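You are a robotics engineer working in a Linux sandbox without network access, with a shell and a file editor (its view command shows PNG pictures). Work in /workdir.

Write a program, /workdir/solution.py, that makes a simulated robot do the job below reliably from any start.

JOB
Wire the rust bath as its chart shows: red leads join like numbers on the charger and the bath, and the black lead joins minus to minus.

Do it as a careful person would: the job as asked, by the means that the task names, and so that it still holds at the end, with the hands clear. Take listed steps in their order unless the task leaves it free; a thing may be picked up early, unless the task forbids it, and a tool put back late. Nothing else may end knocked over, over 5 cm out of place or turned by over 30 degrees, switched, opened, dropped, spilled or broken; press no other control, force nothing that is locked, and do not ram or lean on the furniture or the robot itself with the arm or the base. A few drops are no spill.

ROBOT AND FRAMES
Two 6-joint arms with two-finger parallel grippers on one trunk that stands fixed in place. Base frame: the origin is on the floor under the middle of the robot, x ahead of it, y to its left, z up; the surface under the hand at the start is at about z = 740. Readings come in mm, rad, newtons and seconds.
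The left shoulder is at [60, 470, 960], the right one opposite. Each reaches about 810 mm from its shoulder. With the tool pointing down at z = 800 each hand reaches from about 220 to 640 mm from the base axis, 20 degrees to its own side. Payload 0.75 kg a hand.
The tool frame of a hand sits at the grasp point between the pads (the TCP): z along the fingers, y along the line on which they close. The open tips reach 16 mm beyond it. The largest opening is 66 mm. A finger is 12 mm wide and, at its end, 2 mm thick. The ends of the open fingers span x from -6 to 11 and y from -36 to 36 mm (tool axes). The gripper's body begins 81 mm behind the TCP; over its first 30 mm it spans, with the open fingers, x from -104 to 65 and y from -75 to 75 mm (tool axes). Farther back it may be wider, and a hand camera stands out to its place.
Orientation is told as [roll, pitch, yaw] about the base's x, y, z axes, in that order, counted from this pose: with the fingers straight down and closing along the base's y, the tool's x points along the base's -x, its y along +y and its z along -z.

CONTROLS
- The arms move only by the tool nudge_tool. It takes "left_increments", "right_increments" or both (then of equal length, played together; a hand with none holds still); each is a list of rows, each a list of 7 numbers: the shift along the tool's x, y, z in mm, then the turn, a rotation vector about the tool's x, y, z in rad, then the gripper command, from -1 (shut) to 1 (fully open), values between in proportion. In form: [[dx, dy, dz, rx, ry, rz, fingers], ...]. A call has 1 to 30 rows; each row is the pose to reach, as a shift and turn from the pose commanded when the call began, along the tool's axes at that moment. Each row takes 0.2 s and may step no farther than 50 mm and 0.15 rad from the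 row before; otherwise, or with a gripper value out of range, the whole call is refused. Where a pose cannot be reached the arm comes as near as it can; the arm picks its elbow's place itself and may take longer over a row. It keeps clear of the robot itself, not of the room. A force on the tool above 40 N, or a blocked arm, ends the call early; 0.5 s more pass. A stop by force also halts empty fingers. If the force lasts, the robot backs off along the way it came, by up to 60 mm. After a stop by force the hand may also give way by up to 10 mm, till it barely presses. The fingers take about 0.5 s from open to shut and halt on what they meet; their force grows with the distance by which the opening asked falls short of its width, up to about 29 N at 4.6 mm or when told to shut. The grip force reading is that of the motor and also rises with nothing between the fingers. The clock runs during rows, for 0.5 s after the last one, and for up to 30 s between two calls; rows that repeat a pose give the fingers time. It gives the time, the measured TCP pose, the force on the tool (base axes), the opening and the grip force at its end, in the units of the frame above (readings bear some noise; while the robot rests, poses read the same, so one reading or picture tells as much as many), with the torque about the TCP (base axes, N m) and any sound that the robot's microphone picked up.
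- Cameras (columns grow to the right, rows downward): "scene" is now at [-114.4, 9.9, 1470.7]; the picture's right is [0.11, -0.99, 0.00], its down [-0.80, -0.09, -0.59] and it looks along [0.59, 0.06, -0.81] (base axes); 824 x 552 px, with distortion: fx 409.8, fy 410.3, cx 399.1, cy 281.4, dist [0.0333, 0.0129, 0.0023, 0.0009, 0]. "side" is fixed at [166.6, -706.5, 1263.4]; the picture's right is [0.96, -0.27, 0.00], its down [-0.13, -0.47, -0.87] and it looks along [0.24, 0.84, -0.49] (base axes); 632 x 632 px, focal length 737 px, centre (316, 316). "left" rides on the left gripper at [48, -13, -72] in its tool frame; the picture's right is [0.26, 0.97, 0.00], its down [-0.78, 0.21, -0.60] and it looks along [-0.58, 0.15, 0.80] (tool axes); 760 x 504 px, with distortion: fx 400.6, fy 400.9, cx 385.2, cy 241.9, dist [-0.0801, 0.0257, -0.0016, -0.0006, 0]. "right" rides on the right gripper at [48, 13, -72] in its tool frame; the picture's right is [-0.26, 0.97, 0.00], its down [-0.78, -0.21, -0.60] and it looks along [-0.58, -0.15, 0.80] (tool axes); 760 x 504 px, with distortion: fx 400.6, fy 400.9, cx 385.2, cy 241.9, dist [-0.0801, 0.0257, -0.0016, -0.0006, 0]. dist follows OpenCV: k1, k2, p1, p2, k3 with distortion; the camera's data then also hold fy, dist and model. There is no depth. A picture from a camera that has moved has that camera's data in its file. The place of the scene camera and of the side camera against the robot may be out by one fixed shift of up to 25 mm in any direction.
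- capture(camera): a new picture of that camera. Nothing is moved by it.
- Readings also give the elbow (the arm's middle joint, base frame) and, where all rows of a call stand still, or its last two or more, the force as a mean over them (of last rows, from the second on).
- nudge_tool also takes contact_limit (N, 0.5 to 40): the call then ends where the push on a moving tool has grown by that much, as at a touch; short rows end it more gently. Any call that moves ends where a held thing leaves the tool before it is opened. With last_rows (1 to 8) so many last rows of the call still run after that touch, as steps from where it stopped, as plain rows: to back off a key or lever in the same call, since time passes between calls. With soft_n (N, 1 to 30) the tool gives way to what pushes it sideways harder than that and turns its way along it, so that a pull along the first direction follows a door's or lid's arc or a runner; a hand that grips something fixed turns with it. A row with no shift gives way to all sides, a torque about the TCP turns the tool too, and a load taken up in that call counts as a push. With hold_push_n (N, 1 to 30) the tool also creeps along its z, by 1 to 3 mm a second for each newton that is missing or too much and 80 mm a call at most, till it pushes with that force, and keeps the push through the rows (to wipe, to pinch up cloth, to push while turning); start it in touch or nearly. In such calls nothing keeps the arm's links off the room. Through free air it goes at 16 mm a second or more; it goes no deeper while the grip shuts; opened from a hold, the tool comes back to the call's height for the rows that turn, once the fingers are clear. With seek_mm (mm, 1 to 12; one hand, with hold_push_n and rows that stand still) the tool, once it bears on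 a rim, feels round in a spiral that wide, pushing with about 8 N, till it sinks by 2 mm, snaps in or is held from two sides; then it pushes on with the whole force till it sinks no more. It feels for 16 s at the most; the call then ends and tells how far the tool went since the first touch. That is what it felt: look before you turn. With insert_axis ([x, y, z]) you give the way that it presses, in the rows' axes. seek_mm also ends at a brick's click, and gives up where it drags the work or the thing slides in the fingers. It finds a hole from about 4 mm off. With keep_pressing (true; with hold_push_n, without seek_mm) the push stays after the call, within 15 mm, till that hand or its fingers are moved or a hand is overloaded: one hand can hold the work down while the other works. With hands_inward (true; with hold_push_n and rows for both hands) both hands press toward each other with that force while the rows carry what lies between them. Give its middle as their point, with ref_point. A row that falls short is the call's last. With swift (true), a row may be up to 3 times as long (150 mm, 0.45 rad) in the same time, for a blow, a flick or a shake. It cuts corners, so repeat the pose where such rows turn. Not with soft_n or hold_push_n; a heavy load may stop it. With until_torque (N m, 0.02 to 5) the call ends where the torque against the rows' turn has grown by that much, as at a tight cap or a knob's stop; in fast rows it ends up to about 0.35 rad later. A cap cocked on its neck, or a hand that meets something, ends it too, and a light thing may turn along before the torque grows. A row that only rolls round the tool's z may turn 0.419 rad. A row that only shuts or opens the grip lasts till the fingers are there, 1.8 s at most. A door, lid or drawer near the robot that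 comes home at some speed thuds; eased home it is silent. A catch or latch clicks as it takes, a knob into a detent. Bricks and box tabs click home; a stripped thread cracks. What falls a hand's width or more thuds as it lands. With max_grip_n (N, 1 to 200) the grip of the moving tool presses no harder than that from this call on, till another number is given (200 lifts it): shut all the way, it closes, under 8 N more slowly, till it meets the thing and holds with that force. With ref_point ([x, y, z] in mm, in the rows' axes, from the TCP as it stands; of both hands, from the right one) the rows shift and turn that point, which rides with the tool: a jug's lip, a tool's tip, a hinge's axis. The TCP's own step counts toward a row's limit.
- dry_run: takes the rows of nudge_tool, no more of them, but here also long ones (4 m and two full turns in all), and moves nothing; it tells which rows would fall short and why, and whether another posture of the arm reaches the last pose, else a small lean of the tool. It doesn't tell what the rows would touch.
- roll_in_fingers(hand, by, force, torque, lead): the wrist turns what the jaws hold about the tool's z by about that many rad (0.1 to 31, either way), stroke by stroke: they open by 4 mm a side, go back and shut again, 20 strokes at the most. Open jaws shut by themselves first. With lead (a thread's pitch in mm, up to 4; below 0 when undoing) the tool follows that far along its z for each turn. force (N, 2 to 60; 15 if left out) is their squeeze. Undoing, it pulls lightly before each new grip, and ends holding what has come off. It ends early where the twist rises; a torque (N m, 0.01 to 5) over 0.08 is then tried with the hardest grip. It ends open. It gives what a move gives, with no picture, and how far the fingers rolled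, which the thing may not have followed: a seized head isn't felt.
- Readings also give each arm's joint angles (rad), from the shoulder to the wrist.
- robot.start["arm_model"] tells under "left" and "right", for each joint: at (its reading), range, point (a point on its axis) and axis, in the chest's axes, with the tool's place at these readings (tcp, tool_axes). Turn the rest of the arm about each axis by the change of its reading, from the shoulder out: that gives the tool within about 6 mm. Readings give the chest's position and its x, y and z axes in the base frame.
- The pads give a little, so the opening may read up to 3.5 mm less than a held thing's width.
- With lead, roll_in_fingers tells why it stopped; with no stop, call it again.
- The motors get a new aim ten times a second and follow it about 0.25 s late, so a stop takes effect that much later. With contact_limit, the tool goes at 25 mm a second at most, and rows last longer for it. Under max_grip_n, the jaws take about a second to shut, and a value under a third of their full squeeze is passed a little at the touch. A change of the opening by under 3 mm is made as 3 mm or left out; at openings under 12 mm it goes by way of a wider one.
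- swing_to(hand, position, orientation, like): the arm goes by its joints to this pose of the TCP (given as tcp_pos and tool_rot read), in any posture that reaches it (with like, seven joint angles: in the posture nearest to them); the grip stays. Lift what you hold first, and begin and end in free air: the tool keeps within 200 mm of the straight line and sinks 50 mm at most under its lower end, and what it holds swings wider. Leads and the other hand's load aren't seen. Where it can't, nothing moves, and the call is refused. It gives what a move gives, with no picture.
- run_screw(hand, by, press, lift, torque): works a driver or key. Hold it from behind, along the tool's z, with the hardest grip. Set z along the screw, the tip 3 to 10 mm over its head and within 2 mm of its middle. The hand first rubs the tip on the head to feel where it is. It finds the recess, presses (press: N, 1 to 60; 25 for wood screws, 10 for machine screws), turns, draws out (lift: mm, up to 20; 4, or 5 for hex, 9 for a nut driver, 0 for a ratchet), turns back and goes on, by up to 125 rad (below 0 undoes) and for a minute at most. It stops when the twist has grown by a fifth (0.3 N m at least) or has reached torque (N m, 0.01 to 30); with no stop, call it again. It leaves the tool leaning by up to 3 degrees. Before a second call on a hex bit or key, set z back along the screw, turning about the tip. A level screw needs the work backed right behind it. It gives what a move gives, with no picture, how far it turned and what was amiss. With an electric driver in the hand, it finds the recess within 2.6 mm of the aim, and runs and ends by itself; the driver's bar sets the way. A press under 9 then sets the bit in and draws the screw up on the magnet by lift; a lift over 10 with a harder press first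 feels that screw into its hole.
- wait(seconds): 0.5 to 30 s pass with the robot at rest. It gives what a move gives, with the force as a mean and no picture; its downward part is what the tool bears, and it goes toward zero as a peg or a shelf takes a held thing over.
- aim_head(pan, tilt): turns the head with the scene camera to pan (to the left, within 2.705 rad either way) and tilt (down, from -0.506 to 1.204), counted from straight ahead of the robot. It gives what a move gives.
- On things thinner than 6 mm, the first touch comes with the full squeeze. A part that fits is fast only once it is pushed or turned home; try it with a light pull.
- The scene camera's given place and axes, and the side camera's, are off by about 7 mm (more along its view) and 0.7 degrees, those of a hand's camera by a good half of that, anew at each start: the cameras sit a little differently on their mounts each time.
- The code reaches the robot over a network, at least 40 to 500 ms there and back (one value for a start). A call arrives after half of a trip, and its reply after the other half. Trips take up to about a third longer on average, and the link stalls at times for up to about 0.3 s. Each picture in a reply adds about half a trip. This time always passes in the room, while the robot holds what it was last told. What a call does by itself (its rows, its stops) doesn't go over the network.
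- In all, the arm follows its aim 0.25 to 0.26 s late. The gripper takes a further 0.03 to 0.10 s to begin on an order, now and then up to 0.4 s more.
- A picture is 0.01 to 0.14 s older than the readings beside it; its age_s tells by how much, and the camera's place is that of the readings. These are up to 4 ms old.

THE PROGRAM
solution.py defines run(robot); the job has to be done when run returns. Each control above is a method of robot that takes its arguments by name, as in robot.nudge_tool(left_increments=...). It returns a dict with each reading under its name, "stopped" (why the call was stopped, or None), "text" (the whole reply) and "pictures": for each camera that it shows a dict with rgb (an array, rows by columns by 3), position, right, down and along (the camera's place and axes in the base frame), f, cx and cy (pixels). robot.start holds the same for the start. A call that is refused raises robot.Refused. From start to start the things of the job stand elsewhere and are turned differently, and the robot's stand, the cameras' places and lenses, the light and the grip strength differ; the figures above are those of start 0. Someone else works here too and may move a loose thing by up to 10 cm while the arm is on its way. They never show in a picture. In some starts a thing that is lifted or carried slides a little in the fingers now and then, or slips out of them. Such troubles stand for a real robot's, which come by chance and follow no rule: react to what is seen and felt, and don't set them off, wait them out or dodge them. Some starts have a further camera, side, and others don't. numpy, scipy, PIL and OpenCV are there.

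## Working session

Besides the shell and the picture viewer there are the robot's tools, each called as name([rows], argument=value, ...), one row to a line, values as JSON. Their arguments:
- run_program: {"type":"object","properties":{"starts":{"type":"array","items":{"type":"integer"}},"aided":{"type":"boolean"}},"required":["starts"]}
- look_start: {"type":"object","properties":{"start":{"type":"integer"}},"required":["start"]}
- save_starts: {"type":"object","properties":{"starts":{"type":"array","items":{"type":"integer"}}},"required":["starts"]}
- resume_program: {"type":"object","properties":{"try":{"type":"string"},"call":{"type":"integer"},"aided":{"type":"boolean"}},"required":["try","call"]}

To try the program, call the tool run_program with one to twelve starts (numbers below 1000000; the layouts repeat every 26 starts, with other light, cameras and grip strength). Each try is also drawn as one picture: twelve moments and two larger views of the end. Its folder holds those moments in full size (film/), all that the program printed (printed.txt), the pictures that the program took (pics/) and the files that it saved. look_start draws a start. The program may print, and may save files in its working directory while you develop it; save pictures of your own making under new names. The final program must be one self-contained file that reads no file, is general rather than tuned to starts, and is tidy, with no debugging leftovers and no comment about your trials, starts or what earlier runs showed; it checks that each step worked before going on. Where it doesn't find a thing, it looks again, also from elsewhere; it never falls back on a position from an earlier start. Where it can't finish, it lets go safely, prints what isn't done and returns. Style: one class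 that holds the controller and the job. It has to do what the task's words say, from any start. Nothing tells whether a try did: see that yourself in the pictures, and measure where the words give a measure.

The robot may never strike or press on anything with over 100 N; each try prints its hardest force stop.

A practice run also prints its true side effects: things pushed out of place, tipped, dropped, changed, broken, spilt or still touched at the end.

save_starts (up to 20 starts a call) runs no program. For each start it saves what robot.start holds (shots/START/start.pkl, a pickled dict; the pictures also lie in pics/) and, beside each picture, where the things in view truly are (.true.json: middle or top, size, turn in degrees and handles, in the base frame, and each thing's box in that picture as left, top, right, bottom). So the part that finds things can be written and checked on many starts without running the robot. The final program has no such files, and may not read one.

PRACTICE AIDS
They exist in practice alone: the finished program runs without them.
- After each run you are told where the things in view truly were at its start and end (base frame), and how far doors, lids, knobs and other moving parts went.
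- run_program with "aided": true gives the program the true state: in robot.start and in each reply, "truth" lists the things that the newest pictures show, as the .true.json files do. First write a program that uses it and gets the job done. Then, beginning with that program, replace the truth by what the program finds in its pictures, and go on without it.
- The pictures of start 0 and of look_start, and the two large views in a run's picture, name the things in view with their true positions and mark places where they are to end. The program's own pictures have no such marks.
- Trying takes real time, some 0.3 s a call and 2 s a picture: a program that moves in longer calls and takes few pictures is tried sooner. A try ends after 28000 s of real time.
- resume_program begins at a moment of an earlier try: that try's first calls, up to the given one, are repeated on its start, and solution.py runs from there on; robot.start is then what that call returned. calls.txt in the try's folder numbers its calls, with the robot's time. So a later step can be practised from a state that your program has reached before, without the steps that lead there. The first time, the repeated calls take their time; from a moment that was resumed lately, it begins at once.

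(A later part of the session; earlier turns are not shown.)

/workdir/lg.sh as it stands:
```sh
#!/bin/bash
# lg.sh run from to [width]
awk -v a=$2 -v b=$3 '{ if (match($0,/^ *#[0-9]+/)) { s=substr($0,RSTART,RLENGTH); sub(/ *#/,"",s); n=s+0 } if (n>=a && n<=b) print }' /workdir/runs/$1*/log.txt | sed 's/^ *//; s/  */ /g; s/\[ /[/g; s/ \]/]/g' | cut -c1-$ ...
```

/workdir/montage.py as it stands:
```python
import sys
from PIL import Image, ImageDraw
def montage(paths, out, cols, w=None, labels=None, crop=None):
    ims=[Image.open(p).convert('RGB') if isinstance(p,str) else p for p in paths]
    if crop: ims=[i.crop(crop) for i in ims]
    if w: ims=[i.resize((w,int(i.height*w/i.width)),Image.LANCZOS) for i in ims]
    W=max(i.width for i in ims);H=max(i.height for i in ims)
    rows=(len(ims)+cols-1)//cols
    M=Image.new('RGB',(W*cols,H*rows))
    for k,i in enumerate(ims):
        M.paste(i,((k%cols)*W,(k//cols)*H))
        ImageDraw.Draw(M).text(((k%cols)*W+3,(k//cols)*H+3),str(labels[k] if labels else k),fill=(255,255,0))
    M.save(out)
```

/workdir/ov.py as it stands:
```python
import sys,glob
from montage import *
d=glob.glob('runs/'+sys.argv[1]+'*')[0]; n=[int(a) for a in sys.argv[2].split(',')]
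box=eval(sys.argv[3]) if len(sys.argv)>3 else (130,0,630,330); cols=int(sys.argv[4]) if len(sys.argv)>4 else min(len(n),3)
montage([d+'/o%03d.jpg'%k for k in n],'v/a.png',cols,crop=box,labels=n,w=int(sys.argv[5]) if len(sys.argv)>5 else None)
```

```bash
cd /workdir && python3 ov.py 036_start6 426,449,462,519 "(180,0,580,330)" 2; ./lg.sh 036_start6 380 560 200 | head -150
```

```text
#380 pic right true [324.0, -198.0, 748.0] tilt 90 yaw 153.0
plugs R[327 -198 747]100/91
close_on right plugR[327. -198.] 0 (1.57,0,False) True
lower right [327.4 -197.1 754.2] R[65. 0. 0.] 6
#381 t459 r 2 c[327.4 -197.1 764.2] -> [327.8 -198.2 764.] F [-0. 2. 1.] w 31.0 
#382 t460 r 2 c[327.4 -197.1 761.7] -> [327.3 -196.9 761.7] F [-2. -2. 2.] w 31.0 
#383 t461 r 2 c[327.4 -197.1 759.2] -> [328.2 -195.6 759.3] F [-2. -2. 0.] w 31.0 
#384 t462 r 2 c[327.4 -197.1 756.7] -> [327.3 -196.8 756.8] F [0. -0. 1.] w 31.0 
#385 t463 r 2 c[327.4 -197.1 754.2] -> [327.4 -196.9 756.4] F [0. -1. 15.] w 31.0 
= 2.23
#386 t464 r 2 c[327.4 -196.9 756.4] -> [327.4 -197. 756.4] F [1. 1. 12.] w 31.0 
#387 t465 r 3 c[327.4 -197.1 771.6] -> [325.2 -198.9 767.9] F [1. 2. -3.] w 31.0 
#388 t466 r 2 c[327.4 -197.1 765.6] -> [328.2 -197.6 766.7] F [-0. 2. 2.] w 31.0 
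#389 t467 r 2 c[327.4 -197.1 762.6] -> [329.6 -194.6 765.9] F [-2. -1. 1.] w 31.0 
#390 t468 r 2 c[327.4 -197.1 759.6] -> [326.7 -197. 759.3] F [1. 1. 1.] w 31.0 
#391 t470 r 3 -> [326.4 -197.2 759.] F [0. -1. 6.] w 13.4 {'max_grip_n': 200.0} 
= True
#392 t471 r 4 m[332.7 -183.6 844.] -> [327.3 -190.3 828.3] F [0. -0. -3.] w 13.4 
#393 pic right true [324.0, -191.0, 817.0] tilt 92 yaw 149.0
held False 0.84 0.76 [0.6 -0.2 12.3] slant 91.2
held True 0.84 0.76 [0.4 -0.4 12.8] slant 89.6
mount [(array([4.3, -0.4, 1.6]), np.float64(0.98)), (array([4.4, -4. , -6.2]), np.float64(0.99))] offset [array([-28.8, 7. , -0.]), array([-27.4, 5.2, -0.])]
trim bath 2
#394 t473 r 7 m[344.4 -146.3 821.7] -> [347.7 -142. 834.4] F [-5. -5. 1.] w 13.4 
#395 t475 r 6 c[338.2 -165.3 781.7] -> [339.5 -165.3 783.9] F [-0. 2. 1.] w 13.4 
#396 t476 r 3 -> [339.5 -166.2 782.9] F [-0. 0. 1.] w 14.2 {'max_grip_n': 5.0} 
lower right [338.2 -165.3 751.7] R[72. 0. 45.] 11
#397 t477 r 3 c[338.2 -165.3 766.7] -> [339.1 -162.9 769.6] F [-1. -2. 2.] w 14.4 
#398 t479 r 2 c[338.2 -165.3 764.2] -> [337.8 -166.4 762.2] F [1. 1. 3.] w 14.3 
#399 t480 r 2 c[338.2 -165.3 759.2] -> [338.5 -165.5 760.3] F [-4. -6. 6.] w 14.4 
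#400 t481 r 2 c[338.2 -165.3 756.7] -> [338.3 -166.1 758.4] F [2. 0. 4.] w 14.5 
#401 t482 r 2 c[338.2 -165.3 754.2] -> [338.2 -166.2 757.] F [-3. -6. 9.] w 14.3 
#402 t483 r 2 c[338.2 -165.3 751.7] -> [338.3 -166.1 757.] F [-5. -7. 12.] w 14.3 
= 5.26
#403 t484 r 3 c[338.3 -166.1 757.] F9 -> [338.3 -166.3 757.] F [4. 4. 20.] w 14.2 
#404 t485 r 2 c[338.3 -166.3 757.] -> [338.2 -166.2 757.] F [2. 2. 9.] w 14.2 
#405 t486 r 3 -> [337.8 -166.1 757.] F [5. 5. 9.] w 13.4 {'max_grip_n': 200.0} 
#406 t488 r 3 m[337.8 -166.1 827.] -> [333.1 -170.1 808.7] F [1. 1. -2.] w 13.4 
#407 pic right true [327.0, -179.0, 802.0] tilt 101 yaw 135.0
held False 0.74 0.29 [0.9 -0.5 13.1] slant 59.5
held True 0.92 0.82 [1.9 -0.5 12.5] slant 56.6
insert bath 2
face bath 2
approach bath 2 -0.04
#408 t492 r 16 m[417.5 -54.7 959.3] -> [415.5 -58.5 976.1] F [-1. -5. -1.] w 13.6 
#409 t493 r 5 c[457.5 -54.7 969.3] -> [457.1 -54.4 969.9] F [-4. -6. -1.] w 13.4 
sight right bath 2 110
#410 pic right true [454.0, -50.0, 958.0] tilt 32 yaw 153.0
held False 0.74 0.80 [2.2 -0.5 12.7] slant 56.6
dev bath [546.2 -124. 849.2] [-1.6 0.8 2.5] d [-4.3 0.1 2.3] score 0.76 [5, 24, 30, 30, 30]
= True
#411 t495 r 3 m[463.5 -47.6 923.8] -> [465.6 -48. 911.8] F [4. 4. 0.] w 13.4 
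#412 t496 r 3 c[463.5 -47.6 923.8] -> [464.6 -48.4 933.1] F [4. 5. -0.] w 13.4 
#413 t497 r 2 c[463.5 -47.6 923.8] -> [463.9 -46. 933.7] F [0. 0. 2.] w 13.4 
#414 t498 r 2 c[463.5 -47.6 923.8] -> [463.4 -48.1 923.3] F [-0. -2. 1.] w 13.4 
sight right bath 2 18 30
#415 pic right true [463.0, -43.0, 911.0] tilt 13 yaw 158.0
held False 0.84 0.73 [2.1 -0.6 12.7] slant 56.6
dev bath [545.6 -127.2 849.6] [-0.8 -0.5 -0.9] d [0.8 -2.6 1.2] score 0.74 [13, 30, 28, 30, 30]
= True
#416 t499 r 3 m[480. -44.4 900.] -> [481.3 -43.6 900.8] F [-0. 0. 2.] w 13.4 
sight right bath 2 6 15
#417 pic right true [483.0, -39.0, 888.0] tilt 1 yaw 158.0
held False 0.79 0.70 [2. -0.6 12.6] slant 56.7
dev bath [547.6 -125.2 849.5] [-0.2 -0.8 -0.6] d [1.5 -0.4 1.8] score 0.60 [19, 23, 24, 4, 29]
= True
= -0.04
touch bath 2 -0.04
#418 t501 r 3 c[501.6 -43.2 896.4] -> [501.7 -42.8 895.3] F [-3. -3. 0.] w 13.4 
lower right [501.6 -43.2 887.4] R[-1. -3. -57.] 2
#419 t502 r 2 c[501.6 -43.2 893.4] -> [502.4 -43.1 895.2] F [-3. -5. 1.] w 13.4 
#420 t502 r 2 c[501.6 -43.2 890.9] -> [501.9 -43.7 891.6] F [1. 2. 1.] w 13.4 
#421 t504 r 2 c[501.6 -43.2 888.4] -> [502. -44.3 887.] F [-1. -1. 0.] w 13.4 
#422 t504 r 2 c[501.6 -43.2 885.9] -> [502.2 -42.3 885.4] F [-3. -5. 1.] w 13.4 
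#423 t506 r 2 c[501.6 -43.2 883.4] -> [502. -41.8 885.3] F [-1. 0. 5.] w 13.4 
#424 t506 r 2 c[501.6 -43.2 880.9] -> [501.8 -41.4 885.5] F [-1. -2. 5.] w 13.4 
= -1.88
#425 t508 r 2 c[501.8 -41.4 885.5] F3 -> [502. -41.4 885.5] F [-2. -5. 6.] w 13.4 
sound bath 2
sight right bath 2 2 6
#426 pic right true [503.0, -37.0, 873.0] tilt 2 yaw 158.0
held False 0.72 0.64 [1.9 -0.6 12.5] slant 56.7
held True 0.71 0.65 [1.7 -0.6 12.8] slant 58.2
dev bath [546.6 -124. 848.4] [-0.1 0.2 -0.1] d [-1.2 0.3 0.1] score 0.35 [9, 2, 0, 0, 28]
dev bath [546.8 -124.2 848.3] [-0. 0.3 -0.1] d [-1. 0.1 -0.1] score 0.36 [9, 3, 0, 0, 28]
dev bath [554. -120.3 850.] [0.7 0.3 -0.2] d [6.2 4. -1.2] score 0.07 [0, 2, 0, 0, 5]
dev bath [548.4 -125.6 847.8] [0. 0.2 0.1] d [0.7 -1.4 2.2] score 0.31 [10, 2, 0, 0, 28]
= True
= sounded [3.3 -0.1 6.9] hindered
sweep bath 2 -0.04 1
#427 t510 r 6 c[506.2 -47.7 885.5] F1 -> [502.2 -41.6 885.4] F [1. 6. 3.] w 13.4 
#428 t511 r 4 c[501. -46.1 885.5] F1 -> [501.6 -44. 885.4] F [2. 6. 1.] w 13.4 
#429 t512 r 4 c[497.3 -42.1 885.5] F1 -> [498.6 -42.9 885.5] F [-1. -4. 1.] w 13.4 
#430 t513 r 3 c[496.2 -36.8 885.5] F1 -> [498.2 -38. 885.4] F [-1. -5. 3.] w 13.4 
#431 t515 r 3 c[497.8 -31.6 885.5] F1 -> [498.7 -31.8 885.3] F [-3. -6. 3.] w 13.4 
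#432 t516 r 3 c[501.8 -27.9 885.5] F1 -> [501.6 -27.5 885.2] F [-4. -5. 3.] w 13.4 
#433 t517 r 3 c[507.1 -26.7 885.5] F1 -> [504.9 -25.2 885.] F [-3. -4. 3.] w 13.4 
#434 t518 r 3 c[512.3 -28.4 885.5] F1 -> [510.1 -25.2 885.] F [-4. -4. 3.] w 13.4 
#435 t520 r 5 c[516. -32.4 885.5] F1 -> [513.1 -26.9 884.9] F [1. 4. 0.] w 13.4 
#436 t521 r 5 c[517.1 -37.7 885.5] F1 -> [513.2 -31.1 884.9] F [3. 6. 2.] w 13.4 
#437 t523 r 5 c[515.5 -42.8 885.5] F1 -> [512.2 -35.8 885.] F [2. 5. 2.] w 13.4 
#438 t524 r 5 c[511.5 -46.5 885.5] F1 -> [509.9 -42.2 885.3] F [4. 6. 2.] w 13.4 
#439 t526 r 4 c[506.2 -47.7 885.5] F1 -> [507.1 -45.8 885.4] F [4. 4. 2.] w 13.4 
#440 t527 r 3 c[501. -46.1 885.5] F1 -> [503.7 -46.6 885.4] F [4. 4. 3.] w 13.4 
touch bath 2 -0.04
#441 t528 r 2 c[503.7 -46.6 894.5] -> [502.4 -45.1 886.6] F [1. 0. -2.] w 13.4 
#442 t529 r 2 c[506.4 -43.7 894.5] -> [507. -45.2 893.1] F [-0. 0. -2.] w 13.4 
lower right [506.4 -43.7 885.5] R[-1. -3. -57.] 2
#443 t530 r 3 c[506.4 -43.7 891.5] -> [506.8 -43.2 894.8] F [-2. -3. 1.] w 13.4 
#444 t531 r 2 c[506.4 -43.7 889.] -> [505.7 -42.8 892.1] F [0. 1. 2.] w 13.4 
#445 t532 r 2 c[506.4 -43.7 886.5] -> [506.6 -43.8 887.9] F [-3. -4. 1.] w 13.4 
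#446 t533 r 2 c[506.4 -43.7 884.] -> [507.2 -43.6 885.7] F [-0. 1. 1.] w 13.4 
#447 t534 r 2 c[506.4 -43.7 881.5] -> [507.2 -43.6 885.5] F [-2. -0. 4.] w 13.4 
= -0.02
#448 t535 r 2 c[507.2 -43.6 885.5] F3 -> [507.4 -43.5 885.5] F [-0. -0. 7.] w 13.4 
sound bath 2
sight right bath 2 2 6
#449 pic right true [509.0, -39.0, 873.0] tilt 2 yaw 158.0
held False 0.49 0.41 [3.5 -0.4 7.1] slant 56.6
held True 0.63 0.60 [2.2 -0.4 11.1] slant 57.7
dev bath [547.1 -124.3 848.5] [0.1 -0.1 0.1] d [0.1 -0.2 0.] score 0.31 [3, 6, 0, 0, 28]
dev bath [547.1 -124.3 848.5] [0.1 -0.1 0.1] d [-0. -0.2 0.1] score 0.31 [3, 5, 0, 0, 28]
dev bath [546.9 -124.2 848.6] [0.2 -0.1 0.1] d [-0.2 -0.1 -2.7] score 0.30 [3, 5, 0, 0, 28]
dev bath [551.7 -128.4 847.3] [0.2 -0.7 0.2] d [4.6 -4.3 1.6] score 0.28 [4, 0, 0, 0, 28]
= True
= sounded [3.4 -0. 6.5] hindered
#450 t536 r 3 c[507.4 -43.5 894.5] -> [506.5 -45.5 888.] F [2. 4. -2.] w 13.4 
#451 t538 r 2 c[506.9 -37.7 894.5] -> [508.9 -36.9 902.5] F [-2. -2. 0.] w 13.4 
#452 t538 r 2 c[506.9 -37.7 894.5] -> [506.6 -36.8 895.] F [-1. 0. 1.] w 13.4 
lower right [506.9 -37.7 885.5] R[-1. -2. -58.] 2
#453 t540 r 2 c[506.9 -37.7 891.5] -> [506. -37.6 891.8] F [0. 1. 0.] w 13.4 
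#454 t540 r 2 c[506.9 -37.7 889.] -> [507. -37.2 888.8] F [-2. -4. 1.] w 13.4 
#455 t541 r 2 c[506.9 -37.7 886.5] -> [507.3 -38.3 885.4] F [-0. -0. 0.] w 13.4 
#456 t542 r 2 c[506.9 -37.7 884.] -> [507.3 -38.4 885.2] F [-1. -0. 3.] w 13.4 
#457 t543 r 2 c[506.9 -37.7 881.5] -> [507.3 -38.3 885.2] F [-2. 0. 4.] w 13.4 
= -0.25
press 848.66
pivot 0
#458 t545 r 3 c[507.3 -38.3 885.2] F5 -> [507.2 -38.2 885.1] F [-1. 2. 12.] w 13.4 
#459 t546 r 2 c[507.4 -38.3 885.1] F7 -> [507.2 -38.2 885.1] F [-3. -1. 12.] w 13.4 
#460 t547 r 3 c[507.5 -38.3 885.1] F10 -> [507.3 -38.5 885.2] F [-1. -3. 14.] w 13.4 
#461 t548 r 3 c[507.3 -38.5 885.2] -> [507.6 -38.3 885.3] F [-0. 0. 3.] w 13.4 
= 0.09
pivot 0
sound bath 2 0
sight right bath 2 2 6
#462 pic right true [509.0, -33.0, 873.0] tilt 3 yaw 157.0
held False 0.38 0.23 [3.3 -0.2 6.5] slant 57.7
held True 0.68 0.42 [3.2 -0.4 11.6] slant 57.4
dev bath [546.3 -123.6 848.8] [-0. 0. 0.1] d [-0.8 0.9 0.2] score 0.32 [1, 4, 0, 0, 26]
```

View /workdir/v/a.png

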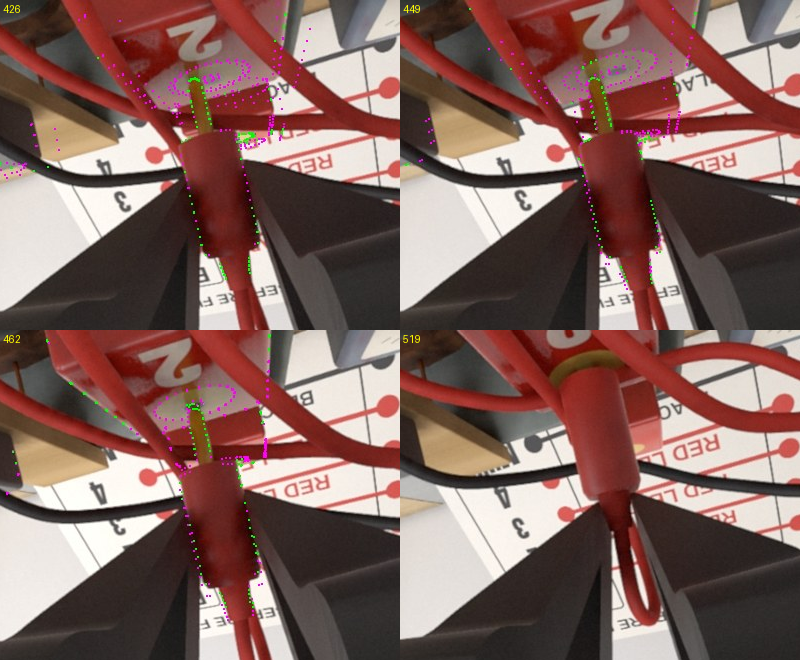

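```bash
cd /workdir && ./lg.sh 036_start6 462 560 160 | head -130; cat dev.py geo.py
```

```text
#462 pic right true [509.0, -33.0, 873.0] tilt 3 yaw 157.0
held False 0.38 0.23 [3.3 -0.2 6.5] slant 57.7
held True 0.68 0.42 [3.2 -0.4 11.6] slant 57.4
dev bath [546.3 -123.6 848.8] [-0. 0. 0.1] d [-0.8 0.9 0.2] score 0.32 [1, 4, 0, 0, 26]
dev bath [546.6 -123.7 848.7] [-0. 0. -0.] d [-0.4 0.7 0.1] score 0.31 [1, 5, 0, 0, 25]
dev bath [546.2 -123.6 849.1] [0.2 -0.5 0.] d [-0.8 0.8 -2.3] score 0.30 [1, 5, 0, 0, 25]
dev bath [547. -124. 848.6] [-0.1 0. -0.1] d [-0. 0.5 2.8] score 0.31 [1, 5, 0, 0, 24]
= True
= sounded [4.6 0.1 5.8] hindered
#463 t549 r 3 c[507.6 -38.3 895.3] -> [506.8 -38.5 886.7] F [-0. 1. -2.] w 13.4 
#464 t550 r 2 c[507. -36.8 895.3] -> [507.2 -37.7 894.7] F [-0. -0. -3.] w 13.4 
lower right [507. -36.8 886.3] R[-1. -2. -58.] 2
#465 t552 r 3 c[507. -36.8 892.3] -> [507.3 -37.5 893.8] F [1. 2. 1.] w 13.4 
#466 t552 r 2 c[507. -36.8 889.8] -> [507.2 -35.8 895.8] F [-2. -4. 1.] w 13.4 
#467 t554 r 2 c[507. -36.8 887.3] -> [507.2 -35. 891.] F [-1. 0. 1.] w 13.4 
#468 t554 r 2 c[507. -36.8 884.8] -> [506.1 -38.2 884.2] F [-2. -2. 1.] w 13.4 
#469 t556 r 2 c[507. -36.8 882.3] -> [506.4 -37.7 884.2] F [-3. -5. 1.] w 13.4 
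#470 t556 r 2 c[507. -36.8 879.8] -> [506.8 -37. 884.3] F [-7. -7. 4.] w 13.4 
= -1.96
press 848.83
pivot 0
#471 t558 r 3 c[506.8 -37. 884.3] F5 -> [506.9 -36.9 884.3] F [-4. -2. 7.] w 13.4 
#472 t559 r 4 c[506.9 -36.9 884.3] F7 -> [507. -37. 884.3] F [-2. -1. 13.] w 13.4 
#473 t560 r 3 c[507. -37.1 884.3] F10 -> [505.8 -37.6 876.3] F [4. 4. 7.] w 13.4 
#474 t562 r 5 c[507.2 -36.9 876.3] F10 -> [505.7 -37.2 874.8] F [-2. -4. 11.] w 13.4 
#475 t564 r 7 c[506.9 -37.3 874.8] F12 -> [506.4 -38.4 874.2] F [6. 7. 10.] w 13.4 
#476 t566 r 9 c[507.2 -36.9 874.2] F15 -> [505.6 -37.1 873.7] F [-0. -4. 16.] w 13.4 
#477 t568 r 7 c[506.9 -37.3 873.7] F17 -> [506.3 -38.3 873.3] F [5. 5. 15.] w 13.4 
#478 t571 r 9 c[507.2 -36.9 873.3] F20 -> [506. -37.2 872.3] F [-4. -4. 21.] w 13.4 
#479 t572 r 5 c[506. -37.2 872.3] -> [505.7 -36.9 872.2] F [0. 1. 5.] w 13.4 
= 14.07
shove
#480 t574 r 3 -> [505.5 -36.9 872.1] F [-1. -1. 0.] w 21.5 {'max_grip_n': 200.0} 
#481 t576 r 5 c[504.4 -37.9 901.8] -> [502.7 -38.5 895.] F [2. 6. -2.] w 21.5 
#482 t577 r 2 c[504.4 -37.9 901.8] -> [505.8 -37.8 903.2] F [0. 0. -2.] w 21.5 
#483 t578 r 2 c[504.4 -37.9 901.8] -> [505. -37.4 902.1] F [2. 5. -2.] w 21.5 
#484 t581 r 3 -> [503.9 -38. 900.8] F [2. 1. 1.] w 5.8 {'max_grip_n': 5.0} 
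#485 t583 r 7 c[503.9 -38. 900.8] F4 -> [503.7 -38.4 901.2] F [3. 2. 2.] w 5.8 
#486 t584 r 3 c[503.9 -38. 901.2] F8 -> [503.8 -38.1 901.1] F [-0. -5. 5.] w 5.8 
#487 t585 r 3 c[503.9 -38. 901.1] F8 -> [503.9 -38. 900.8] F [3. 3. 8.] w 5.8 
#488 t587 r 5 c[503.9 -38. 900.8] F14 -> [502.5 -38.3 895.] F [-0. 1. 13.] w 7.4 
#489 t588 r 5 c[503.9 -38. 895.] F20 -> [502.4 -38.2 894.9] F [-1. -1. 18.] w 7.4 
#490 t590 r 4 c[503.9 -38. 894.9] F25 -> [502.4 -38.3 894.9] F [-1. -4. 24.] w 7.4 
#491 t591 r 4 c[503.9 -38. 894.9] F29 -> [502.5 -38.2 894.4] F [-1. -2. 27.] w 7.3 
#492 t592 r 3 c[503.9 -38. 894.4] F32 -> [502.1 -38.4 893.9] F [-0. 0. 30.] w 7.3 
#493 t594 r 7 c[502.1 -38.4 893.9] -> [501.6 -37.5 894.2] F [-2. -0. 3.] w 7.2 
pull_out
#494 t596 r 3 -> [501.6 -37.5 894.3] F [-1. -1. 1.] w 22.2 {'max_grip_n': 200.0} 
#495 t597 r 3 c[499.5 -38. 877.1] -> [501.5 -36.6 885.7] F [1. 1. 0.] w 22.2 
#496 t598 r 2 c[499.5 -38. 877.1] -> [499.8 -38.5 877.2] F [1. 0. 1.] w 22.2 
#497 t599 r 3 -> [499.7 -37.9 877.2] F [0. -0. 3.] w 13.6 {'max_grip_n': 200.0} 
#498 t601 r 8 c[499.7 -38.6 881.2] F-2 -> [499.9 -38.4 877.3] F [3. 6. -3.] w 13.6 
#499 t604 r 8 c[499.8 -37.2 881.3] F-5 -> [498.3 -37.5 878.1] F [-2. -4. -7.] w 13.6 
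#500 t606 r 9 c[499.7 -38.6 882.1] F-8 -> [500. -38.6 878.1] F [1. 3. -6.] w 13.6 
#501 t608 r 8 c[499.8 -37.2 882.1] F-11 -> [503.9 -39.9 888.7] F [-2. -7. -9.] w 13.6 
#502 t611 r 11 c[499.7 -38.6 892.7] F-14 -> [501.8 -36.3 878.6] F [9. 14. -9.] w 13.6 
#503 t614 r 10 c[499.8 -37.2 882.6] F-17 -> [506.1 -37.5 901.4] F [-3. -7. -10.] w 13.7 
#504 t614 r 2 c[506.1 -37.5 901.4] -> [498.6 -35. 879.7] F [1. 8. -6.] w 13.6 
= False
shove
#505 t616 r 3 -> [504.9 -39.1 892.] F [3. 6. -3.] w 21.8 {'max_grip_n': 200.0} 
#506 t617 r 3 c[504.4 -37.9 901.8] -> [498.2 -35.4 890.7] F [0. -0. -0.] w 21.6 
#507 t618 r 2 c[504.4 -37.9 901.8] -> [502.7 -37.3 892.2] F [2. 4. -2.] w 21.6 
#508 t619 r 2 c[504.4 -37.9 901.8] -> [504.9 -38. 900.1] F [3. 3. -1.] w 21.6 
#509 t622 r 3 -> [504.8 -37.3 902.3] F [2. 3. -1.] w 5.3 {'max_grip_n': 5.0} 
#510 t624 r 6 c[504.8 -37.3 902.3] F4 -> [504.7 -37.4 902.4] F [-2. -2. 2.] w 5.3 
#511 t626 r 5 c[504.8 -37.3 902.4] F8 -> [504.1 -37.5 901.6] F [3. 4. 8.] w 5.5 
#512 t627 r 2 c[504.8 -37.3 901.6] F8 -> [503.9 -37.5 901.4] F [2. 2. 8.] w 5.6 
#513 t628 r 5 c[504.8 -37.3 901.4] F14 -> [502.3 -37.6 896.7] F [2. 0. 13.] w 7.2 
#514 t630 r 6 c[504.8 -37.3 896.7] F20 -> [502.6 -37.6 896.3] F [1. 3. 19.] w 7.2 
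#515 t632 r 4 c[504.8 -37.3 896.3] F25 -> [502.7 -37.8 895.5] F [-2. -1. 21.] w 7.3 
#516 t633 r 4 c[504.8 -37.3 895.5] F29 -> [502.9 -37.8 894.7] F [1. 2. 27.] w 7.3 
#517 t635 r 5 c[504.8 -37.3 894.7] F32 -> [502.8 -38. 894.7] F [3. 1. 29.] w 7.3 
#518 t637 r 7 c[502.8 -38. 894.7] -> [502.5 -37.5 894.7] F [1. 1. 3.] w 7.3 
gap
#519 pic right true [505.0, -32.0, 860.0] tilt 2 yaw 160.0
= 0 
#520 t638 r 3 -> [502.2 -38. 894.2] F [0. 1. -0.] w 26.3 {'max_grip_n': 200.0} 
#521 t640 r 5 c[474.2 -36.8 910.2] -> [475.9 -37.2 911.9] F [3. 5. -2.] w 26.3 
#522 t641 r 3 m[432.3 -35.1 984.2] -> [432.6 -36.4 984.8] F [2. 4. -1.] w 26.3 
survey
#523 t643 r 10 m[300. -430. 1030.] -> [296.7 -428.1 1030.9] F [2. -0. 0.] w 66.0 
#524 pic scene 
dev charger [567.7 114. 820.] [-0. -0. 0.2] d [0.3 0. -0.] score 0.70 [17, 17, 16, 16, 7]
dev bath [574.4 -128. 847.] [-0.1 -0.1 0.4] d [-3.4 1.3 0.2] score 0.67 [23, 6, 23, 30, 30]
plugs R[330 -154 747]97/100 K[336 -304 747]95/98 R[376 -262 747]90/97 R[435 -309 747]79/85 K[574 -266 748]37/57
plugs R[555 153 827]40/65 R[556 115 827]40/65 R[556 192 827]39/65 R[550 76 828]35/52 R[557 43 827]28/54 R[597 42 827]24/56 R[576 117 827]26/48 R[577 80 828]28/4
= stands cminus c4 c3 c2 c1 b2 loose ['plugR[330. -154.]', 'plugK[336. -304.]', 'plugR[376. -262.]', 'plugR[435. -309.]']
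advance bath 1
choose_plug bath 1
= plugR[330. -154.]
take right plugR[330. -154.] True
#525 t648 r 9 m[285. -171.6 905.] -> [285.2 -180.3 909.6] F [-2. -2. 1.] w 66.0 
#526 t649 r 6 c[291.5 -164.4 845.] -> [293.2 -161.4 843.8] F [0. 0. 1.] w 66.0 
spot right plugR[330. -154.]
#527 pic right true [299.0, -149.0, 748.0] tilt 90 yaw 146.0
plugs R[302 -150 743]100/100 R[354 -257 744]94/98 R[414 -295 747]27/61
= plugR[302. -150.]
#528 t652 r 5 c[302.8 -149.4 790.5] -> [301.1 -150. 792.6] F [-2. -2. 2.] w 31.0 
#529 t654 r 2 c[302.8 -149.4 790.5] -> [304. -148.6 789.3] F [-2. -1. 1.] w 31.0 
#530 pic right true [299.0, -149.0, 748.0] tilt 90 yaw 146.0
plugs R[304 -149 746]100/97
#531 t655 r 3 c[304.6 -147.8 770.9] -> [305.1 -147. 772.] F [-1. -1. 1.] w 31.0 
#532 pic right true [299.0, -149.0, 748.0] tilt 90 yaw 146.0
plugs R[304 -150 746]100/91
close_on right plugR[304. -150.] 0 (1.57,0,False) True
lower right [304.1 -148.9 753.9] R[59. 0. 0.] 6
#533 t656 r 2 c[304.1 -148.9 763.9] -> [302.7 -150.9 762.9] F [1. 1. 1.] w 31.0 
#534 t657 r 2 c[304.1 -148.9 761.4] -> [304. -147.9 761.8] F [-2. -2. 0.] w 31.0 
#535 t658 r 2 c[304.1 -148.9 758.9] -> [303.5 -148.5 758.8] F [0. 2. 1.] w 31.0 
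#536 t659 r 2 c[304.1 -148.9 756.4] -> [303.3 -148.6 756.6] F [0. 1. 2.] w 31.0 
#537 t660 r 2 c[304.1 -148.9 753.9] -> [303.6 -148.5 756.4] F [-5. -8. 9.] w 31.0 
= 2.49
#538 t661 r 2 c[303.6 -148.5 756.4] -> [303.6 -148.5 756.4] F [-4. -4. 7.] w 31.0 
#539 t662 r 3 c[304.1 -148.9 771.6] -> [303. -150.2 767.8] F [2. 3. -1.] w 31.0 
#540 t663 r 2 c[304.1 -148.9 765.6] -> [304.3 -149.2 766.7] F [0. 1. 2.] w 31.0 
#541 t664 r 2 c[304.1 -148.9 762.6] -> [303.8 -146.8 764.1] F [-2. -3. 2.] w 31.0 
#542 t665 r 2 c[304.1 -148.9 759.6] -> [305. -148.7 760.2] F [-2. -2. 0.] w 31.0 
#543 t666 r 3 -> [306. -148.4 760.1] F [-2. -3. -0.] w 13.6 {'max_grip_n': 200.0} 
= True
#544 t668 r 4 m[313.8 -135.6 845.1] -> [311.1 -141.6 830.3] F [-0. -0. -3.] w 13.6 
#545 pic right true [305.0, -143.0, 818.0] tilt 92 yaw 145.0
held False 0.86 0.76 [2.6 -0.3 13.7] slant 91.4
held True 0.90 0.76 [2.4 -0.4 14.2] slant 90.0
mount [(array([4.3, -0.4, 1.6]), np.float64(0.98)), (array([4.4, -4. , -6.2]), np.float64(0.99))] offset [array([-28.8, 7. , -0.]), array([-26.4, 3.9, -0.])]
trim bath 1
#546 t672 r 10 m[349.3 -102.6 821.7] -> [354.2 -96.4 836.5] F [-2. -4. 0.] w 13.6 
#547 t673 r 6 c[355.5 -121.6 781.7] -> [356.2 -122. 782.2] F [1. 1. 0.] w 13.6 
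#548 t674 r 3 -> [356.5 -122.8 780.8] F [0. 2. 0.] w 14.2 {'max_grip_n': 5.0} 
lower right [355.5 -121.6 751.7] R[108. -0. 45.] 11
from vis import *


def box_outline(eye, low, high, layer, pitch):
    """The silhouette of a box as seen from eye, all in the box's axes."""
    low, high = np.array(low, float), np.array(high, float)
    parts = []
    for i in range(3):
        j, k = (i + 1) % 3, (i + 2) % 3
        for sj in (-1, 1):
            for sk in (-1, 1):
                a = low.copy()
                a[j], a[k] = (high if sj > 0 else low)[j], (high if sk > 0 else low)[k]
                faces_j, faces_k = sj * (eye[j] - a[j]) > 0, sk * (eye[k] - a[k]) > 0
                if faces_j != faces_k and not (i < 2 and a[2] == low[2]):
                    b = a.copy()
                    a[i], b[i] = low[i] + 3, high[i] - 3
                    ends = (a, b) if (sj * sk > 0) == faces_j else (b, a)
                    parts.append(strip(*ends, max(2, int((high[i] - low[i]) / pitch)), layer))
    return np.vstack(parts) if parts else np.zeros((0, 7))


def rectangle(x0, x1, y0, y1, layer, pitch):
    corners = np.array([(x0, y0, 0), (x1, y0, 0), (x1, y1, 0), (x0, y1, 0), (x0, y0, 0)], float)
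    return np.vstack([strip(a, b, int(np.linalg.norm(b - a) / pitch), layer) for a, b in zip(corners, corners[1:])])


def spots(xs, ys, zs, layer, wanted):
    return np.stack(grid(xs, ys, zs), 1), layer, wanted


def charger_model():
    row, pitch = -15.9, 38.8
    sockets = {name: np.array([row, (2 - i) * pitch, 0]) for i, name in enumerate(("1", "2", "3", "4", "minus"))}

    def outline(eye):
        parts = [box_outline(eye, (-64.4, -99.5, -75), (64.4, 99.5, 0), BLUE, 8), rectangle(19.5, 59.8, -92, -36.7, WHITE, 6)]
        for name, (x, y, _) in sockets.items():
            parts += [circle(x, y, 10.55, DARK if name == "minus" else RED, 24), circle(x, y, 2.2, DARK, 6)]
        return np.vstack(parts)

    reds = np.array([p + d for name, p in sockets.items() if name != "minus" for d in ((6, 0, 0), (-6, 0, 0), (0, 6, 0), (0, -6, 0))])
    groups = [(reds, RED, 1), spots([row], pitch * np.arange(-2.5, 3), [0], BLUE, 1), spots([row - 5, row + 5], [-2 * pitch - 5, -2 * pitch + 5], [0], RED, 0),
              spots([20, 35, 50], [-20, 10, 40, 70, 90], [0], BLUE, 1), spots([22, 34, 46], [-82, -63, -44], [0], WHITE, 1),
              spots([-58], [-90, -57, -19, 19, 57, 90], [0], BLUE, 1), spots([-30, 10, 40], [-112, 112], [0], BLUE, 0), spots([77], [-60, 0, 60], [0], BLUE, 0)]
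    return Bag(name="charger", top=820., half=np.array([65., 100.]), solids=[(0, 65, 100, 820)], sockets=sockets, outline=outline,
               groups=groups, behind_plug=(BLUE, 0, (15, 18, 21, 24)), plain_rings=(12.5, 14), filled={})


def bath_model():
    sockets = {name: np.array([x, y, 0.]) for name, x, y in (("1", 49, 85), ("2", -40, 85), ("3", 49, -85), ("4", -40, -85), ("minus", -25.1, 0))}

    def outline(eye):
        parts = []
        for name, (x, y, _) in sockets.items():
            parts += [circle(x, y, 9.85, GOLD, 24), circle(x, y, 2.1, DARK, 6),
                      box_outline(eye, (x - 34.5, y - 17.8, -18), (x + 15.4, y + 17.8, 0), DARK if name == "minus" else RED, 6)]
        return np.vstack(parts)

    def around(names, offsets):
        return np.array([sockets[name] + (*d, 0) for name in names for d in offsets])

    ring, block = ((6, 0), (-6, 0), (0, 6), (0, -6)), ((10, 14), (10, -14), (-12, 14), (-12, -14), (-28, 14), (-28, -14))
    groups = [(around(sockets, ring), GOLD, 1), (around("1234", block), RED, 1), (around(["minus"], block[:4]), DARK, 1),
              (around("1234", ((-10, 33), (-10, -33))), RED, 0)]
    return Bag(name="bath", top=846., half=np.array([84., 122.]), solids=[(0, 84, 122, 822), (-5, 71, 104, 846)], sockets=sockets,
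               outline=outline, groups=groups, behind_plug=(GOLD, 90, (0, 2)), plain_rings=(6, 8.6), filled={})


def uncovered(model, eye, points):
    """Which points of a device are not behind a plug that stands on it; all in the device's axes."""
    clear = np.ones(len(points), bool)
    sight = unit(points - eye)
    for name in model.filled:
        for height in (3, 13, 23, 33):
            middle = model.sockets[name] + height * UP - eye
            clear &= np.linalg.norm(middle - (sight @ middle)[:, None] * sight, axis=1) > 9
    return clear


def device_score(view, model, eye, shifts, turns):
    groups = [(points[uncovered(model, eye, points)], layer, wanted) for points, layer, wanted in model.groups]
    if model.filled:
        stands = [(model.sockets[name] + height * UP, plug.colour) for name, plug in model.filled.items() for height in (10, 18, 26)]
        groups.append((np.array([at for at, _ in stands]), np.array([colour for _, colour in stands]), 1))
    score = 1.0
    for points, layer, wanted in groups:
        px = project(view, points @ turns.transpose(0, 2, 1) + shifts[:, None])
        seen = in_sight(view, px)
        match, unseen = 1 - np.abs(sample(view.paint, layer, px) - wanted), 0.2 * len(points) + 0.1
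        score = score * (0.1 + 0.9 * ((match * seen).sum(1) + 0.5 * unseen) / (seen.sum(1) + unseen))
    return score


def fit_device(view, model, p, R, spread, reaches, pivot):
    eye = R.T @ (view.p - p)
    outline = model.outline(eye)
    depth = (outline[:, :3] @ R.T + p - view.p) @ view.R[:, 2]
    sight = unit(eye - outline[:, :3])
    outline = outline[(depth > 30) & (sight[:, 2] > 0.16) & uncovered(model, eye, outline[:, :3])]

    def pose(x):
        return pivot + x[:3] + turn(x[3:]) @ (p - pivot), turn(x[3:]) @ R

    fit = fit_outline(view, lambda x: placed(outline, *pose(x)), spread, reaches)
    p, R = pose(fit.x)
    discs = {name: fit.good[np.linalg.norm(outline[:, :3] - at, axis=1) < 11].sum() for name, at in model.sockets.items()}
    return Bag(p=p, R=R, fit=fit, discs=discs, score=fit.good.sum() / (fit.shown.sum() + 30))


def find_device(view, model, p, R, span, twist, spread, step, pivot=None):
    """Searches within span (mm) and twist (rad) of a pose for the best fit; turns are about pivot."""
    dx, dy, yaw = grid(*[step * np.arange(-(span // step), span // step + 1)] * 2, np.linspace(-twist, twist, 2 * int(twist / 0.07) + 1))
    shifts, turns, eye = p + np.c_[dx, dy, 0 * dx] @ R.T, R @ turn(yaw[:, None] * UP), R.T @ (view.p - p)
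    score = np.concatenate([device_score(view, model, eye, shifts[i:i + 4000], turns[i:i + 4000]) for i in range(0, len(dx), 4000)])
    score *= 1 - 0.3 * (dx ** 2 + dy ** 2) / (span + 1) ** 2 / 2
    grain = np.linalg.norm(model.sockets["minus"] - eye) / view.f[0]
    reaches = np.clip(np.array([2, 1.4, 0.8, 0.4]) * step / grain, 2, 25).tolist() + [3, 2]
    fits = []
    while len(fits) < 4 and score.max() > 0:
        best = score.argmax()
        fits.append(fit_device(view, model, shifts[best], turns[best], spread, reaches, shifts[best] if pivot is None else pivot))
        score[np.linalg.norm(shifts - shifts[best], axis=1) < 15] = 0
    return max(fits, key=lambda found: found.score)


def cord_near(view, model, name, p, R):
    """Whether something redder or darker crosses the plain surface round a socket of a device at this pose."""
    rings = np.vstack([circle(0, 0, radius, 0, 40)[:, :3] for radius in model.plain_rings])
    px = project(view, p + (model.sockets[name] + rings) @ R.T)
    px = px[in_sight(view, px)]
    if len(px) < 10:
        return False
    red, dark = sample(view.hue, RED, px), sample(view.hue, DARK, px)
    return np.sum(red > np.percentile(red, 30) + 45) + np.sum(dark > np.median(dark) + 40) > 7
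SIDES = {"left": 1, "right": -1}
STRAIGHT_DOWN = np.diag([-1., 1., -1.])
TABLE = 740.
LYING = TABLE + 7.5
CORD = 490.
SLACK = 350.
TRAIL = 385.
UPRIGHT = np.pi / 2
CORNER = np.array([8.3, 0, 15])
JOINTS = (0, 1, 3, 4, 5, 6)
PLAY = np.radians([0.16, 0.8, 0.34, 0.05, 0.2, 0.05])
STIFFNESS = 1000 * np.array([150., 230, 260, 57, 87, 10])


def tool_axes(heading, lean=0., roll=0.):
    """A tool that faces heading, with its fingers leaning that way and rolled about that direction."""
    return Rotation.from_euler("ZXY", [heading, roll, -lean]).as_matrix() @ STRAIGHT_DOWN


def level(heading):
    return np.array([np.cos(heading), np.sin(heading), 0.])


def heading_of(v):
    return np.arctan2(v[1], v[0])


def wrapped(angle):
    return (angle + np.pi) % (2 * np.pi) - np.pi


def aligning(a, b):
    """The least turn that takes the direction a to b."""
    return turn(unit(np.cross(a, b)) * np.arccos(np.clip(a @ b, -1, 1)))


def gripper_points(hand, width):
    """Points on the hull of the gripper in tool axes, and which of them lie on the fingers."""
    fingers = [(x, side * (width / 2 + 2 + 0.3 * (16 - z)), z) for side in (1, -1) for z in (15, 5, -8, -22, -36, -50, -62)
               for x in (min(8 + 0.3 * (16 - z), 28), max(-2 - 0.39 * (16 - z), -28))]
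    body = np.vstack([np.stack(grid(*part), 1) for part in (
        ((-20, 0, 20), np.linspace(-75, 75, 13), [-73]), ((-32, 32), np.linspace(-75, 75, 7), [-100]),
        ((45, 65), np.array((-10, 0, 10)) - 16 * SIDES[hand], (-73, -93)),
        ((-65, -106), (-21, 0, 21), [-105]), ([-118], (-21, 0, 21), [-133]), ((-35, 35), (-35, 0, 35), (-140, -180, -220)))])
    return np.vstack([fingers, body]), np.arange(len(fingers) + len(body)) < len(fingers)


def box_distance(points, centre, heading, half):
    d = np.abs((points - centre) @ turn(UP * heading)) - half
    return np.linalg.norm(np.maximum(d, 0), axis=-1) + np.minimum(d.max(-1), 0)


def twist_between(start, goal):
    return np.r_[goal[0] - start[0], turn_of(goal[1] @ start[1].T)]


def fit_held(view, p, axis, colour, search=False):
    """Fits a plug between the fingers, in tool axes: about the given pose, or after a search all round it."""
    across = np.array([0., 1, 0])
    away = np.cross(axis, across)
    if search:
        along, deep, pitch = grid(np.arange(-12, 13.), np.arange(-8, 9, 2.), np.arange(-.5, .51, .1))
        shifts, turns = p + along[:, None] * axis + deep[:, None] * away, turn(pitch[:, None] * across)
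        best = edge_support(view, placed(plug_outline(view.p, p, axis, colour), -p, np.eye(3)), shifts, turns, 3.).argmax()
        p, axis = shifts[best], turns[best] @ axis
        away = unit(np.cross(axis, across))

    def pose(x):
        return p + x[0] * axis + x[1] * away + x[2] * across, turn(x[3] * across + x[4] * away) @ axis

    spread, reaches = ([4, 3, .5, .1, .02], [6, 3, 2, 2]) if search else ([.5, .2, .3, .003, .005], [3, 2])
    fit = fit_outline(view, lambda x: plug_outline(view.p, *pose(x), colour), spread, reaches)
    p, axis = pose(fit.x)
    ends = fit.good[ENDS].mean()
    return Bag(p=p, axis=axis, fit=fit, ends=ends, match=(ends + fit.good.sum() / max(fit.shown.sum(), 30)) / 2)
```

```bash
cd /workdir && cat sc.py ov.py lg.sh; python3 ev.py 036 | cut -c1-900
```

```text
import sys,glob,pickle,cv2
from lib import *
# sc.py run_start:n,n ... -> v/a.png ; crops of the scene at state dumps
ims=[]; K=float(sys.argv[1]); cols=int(sys.argv[2])
for a in sys.argv[3:]:
    r,ns=a.split(':'); d=glob.glob('runs/'+r.replace('_','_start'))[0]
    for n in (ns.split(',') if ns else [f[-8:-4] for f in sorted(glob.glob(d+'/s0*.pkl')+glob.glob(d+'/s1*.pkl'))]):
        s=pickle.load(open(d+'/s%04d.pkl'%int(n),'rb')); rgb=cv2.imdecode(s['pic']['rgb'],1)
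        v=make_view(dict(s['pic'],rgb=rgb)); c=project(v,(s['devices'][0][0]+s['devices'][1][0])/2-[50,0,20]).astype(int)+100
        im=cv2.resize(np.pad(rgb,((100,100),(100,100),(0,0)))[c[1]-65:c[1]+125,c[0]-160:c[0]+160],None,fx=K,fy=K,interpolation=cv2.INTER_CUBIC)
        cv2.putText(im,'%s #%d'%(r,int(n)),(4,14),0,.5,(255,255,0),1); ims.append(im)
while len(ims)%cols: ims.append(0*ims[0])
cv2.imwrite('v/a.png',np.vstack([np.hstack(ims[i:i+cols]) for i in range(0,len(ims),cols)])[...,::-1])
import sys,glob
from montage import *
d=glob.glob('runs/'+sys.argv[1]+'*')[0]; n=[int(a) for a in sys.argv[2].split(',')]
box=eval(sys.argv[3]) if len(sys.argv)>3 else (130,0,630,330); cols=int(sys.argv[4]) if len(sys.argv)>4 else min(len(n),3)
montage([d+'/o%03d.jpg'%k for k in n],'v/a.png',cols,crop=box,labels=n,w=int(sys.argv[5]) if len(sys.argv)>5 else None)
#!/bin/bash
# lg.sh run from to [width]
awk -v a=$2 -v b=$3 '{ if (match($0,/^ *#[0-9]+/)) { s=substr($0,RSTART,RLENGTH); sub(/ *#/,"",s); n=s+0 } if (n>=a && n<=b) print }' /workdir/runs/$1*/log.txt | sed 's/^ *//; s/  */ /g; s/\[ /[/g; s/ \]/]/g' | cut -c1-${4:-170}
== runs/036_start2
#4 charger minus: TlK[384 203] Icminus#36 p SNAP z831
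#72 charger 4: TlR[461 173] Ic4#103 p SNAP z831
#143 charger 3: TlR[417 200] Ic3#161 p SNAP z831
#200 charger 2: TlR[348 168] Ic2#219 p SNAP z831
#256 charger 1: TlR[286 191] Ic1#273 p SNAP z832
#311 bath 2: TrR[375 -243] Ib2#351 p SNAP z857
#390 bath 1: TrR[349 -189] Ib1#410 sweep p SNAP z857
#476 bath minus: search pickrK[448 -138] !!#489 the plug is no longer under the hand
#493 bath minus: TrK[420 -86] !!#549 the plug does not take its place in the finge put_back pull_out lay
#572 bath minus: TrK[342 -126] Ibminus#608 sweep p SNAP z857
#672 bath 3: TrR[410 -282] Ib3#707 p shove pull_out !!#765 the right arm was stopped: stopped in row 12  put_back pull_out lay
#797 bath 3: TrR[294 -252] Ib3#835 p SNAP z857
#876 bath 4: search pickrR[479 -338] lay
#915 bath 4: TrR[389 -291] Ib4#955 p SNAP z857 all five leads are plugged in
== runs/036_start22
#4 charger minus: TlK[350 248] Icminus#41 p p shove SNAP z831
#108 charger 4: TlR[415 253] Ic4#144 p p pull_out p p SNAP z831
#241 charger 3: TlR[382 245] Ic3#277 p p pull_out p SNAP z831
#353 charger 2: TlR[318 242] Ic2#371 p p pull_out p SNAP z831
#451 charger 1: TlR[282 243] Ic1#467 p SNAP z832
#507 bath 2: TrR[326 -189] Ib2#541 sweep p SNAP z857
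#601 bath 1: TrR[318 -151] Ib1#637 p shove pull_out shove SNAP z857
#715 bath minus: TrK[342 -264] Ibminus#751 p p SNAP z857
#804 bath 3: TrR[375 -246] Ib3#839 p SNAP z858
#881 bath 4: pickrR[419 -263] lay
#910 bath 4: TrR[347 -232] Ib4#927 p SNAP z858 all five leads are plugged in
== runs/036_start3
#4 charger minus: TlK[395 338] Icminus#34 p SNAP z831
#77 charger 4: picklR[462 342] lay
#109 charger 4: TlR[381 301] Ic4#144 p p pull_out p SNAP z831
#217 charger 3: TlR[428 334] Ic3#247 p SNAP z832
#288 charger 2: TlR[358 334] Ic2#308 p shove SNAP z832
#368 charger 1: TlR[326 333] Ic1#387 p SNAP z832
#428 bath 2: TrR[384 -103] Ib2#468 sweep p shove pull_out sweep p SNAP z857
#611 bath 1: TlR[343 -61] Ib1#629 sweep p p shove SNAP z857
#727 bath minus: TrK[403 -195] !!#744 the plug slipped out of the fingers
#748 bath minus: TrK[403 -194] Ibminus#778 sweep p SNAP z857
#840 bath 3: TrR[429 -176] Ib3#871 p SNAP z857
#909 bath 4: rake
#928 bath 4: pickrR[452 -174] lay
#966 bath 4: TrR[380 -152] Ib4#1001 sweep p SNAP z857 all five leads are plugged in
== runs/036_start4
#4 charger minus: TlK[379 364] Icminus#42 p SNAP z831
#84 charger 4: TlR[481 343] Ic4#118 p shove SNAP z832
#175 charger 3: TlR[412 360] Ic3#191 p SNAP z831
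#229 charger 2: TlR[345 358] Ic2#269 p SNAP z831
#304 charger 1: TlR[313 327] Ic1#321 p shove pull_out sweep p p pull_out sweep p shove pull_out sweep p shove SNAP z832
#586 bath 2: TrR[367 -91] Ib2#619 p SNAP z857
#659 bath 1: TlR[338 -13] Ib1#691 p p pull_out sweep p shove SNAP z858
#813 bath minus: TrK[360 -199] Ibminus#849 sweep p p SNAP z857
#926 bath 3: TrR[416 -125] Ib3#956 p SNAP z857
#999 bath 4: pickrR[471 -170] lay
#1029 bath 4: TrR[376 -111] Ib4#1066 p SNAP z857 all five leads are plugged in
== runs/036_start6
#4 charger minus: TlK[350 240] Icminus#41 p SNAP z831
#81 charger 4: TlR[465 232] Ic4#113 p p pull_out p SNAP z831
#186 charger 3: TlR[384 237] Ic3#206 p SNAP z831
#242 charger 2: TlR[304 226] Ic2#264 p SNAP z831
#303 charger 1: TlR[270 254] Ic1#337 p SNAP z831
#373 bath 2: TrR[354 -203] Ib2#407 sweep p p shove pull_out shove z860
#524 bath 1: TrR[330 -154] Ib1#560 p SNAP z858
#599 bath minus: TrK[336 -305] Ibminus#617 p shove pull_out sweep p p pull_out sweep p shove pull_out sweep p shove pull_out !!#877 the plug does not go home put_back pull_out lay
#901 bath minus: TrK[332 -268] Ibminus#935 sweep p SNAP z857
#996 bath 3: TrR[377 -262] Ib3#1033 p p SNAP z857
#1087 bath 4: TrR[435 -314] Ib4#1122 p SNAP z857 all five leads are plugged in
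== runs/036_start9
#4 charger minus: TlK[383 305] Icminus#39 p SNAP z831
#78 charger 4: TlR[450 309] Ic4#113 p SNAP z832
#154 charger 3: TlR[416 301] Ic3#185 p SNAP z831
#223 charger 2: TlR[348 302] Ic2#240 p SNAP z831
#281 charger 1: TlR[314 332] Ic1#298 p SNAP z831
#336 bath 2: TrR[362 -156] Ib2#373 p p shove SNAP z857
#446 bath 1: TrR[338 -97] Ib1#483 p pull_out p shove SNAP z857
#569 bath minus: TrK[366 -258] Ibminus#605 p SNAP z858
#647 bath 3: TrR[412 -226] Ib3#683 p p SNAP z858
#737 bath 4: TrR[448 -271] Ib4#776 p shove SNAP z857 all five leads are plugged in
```

```bash
cd /workdir && python3 sc.py 2.2 2 036_6:4,373,524,599
```

```text
(no output)
```

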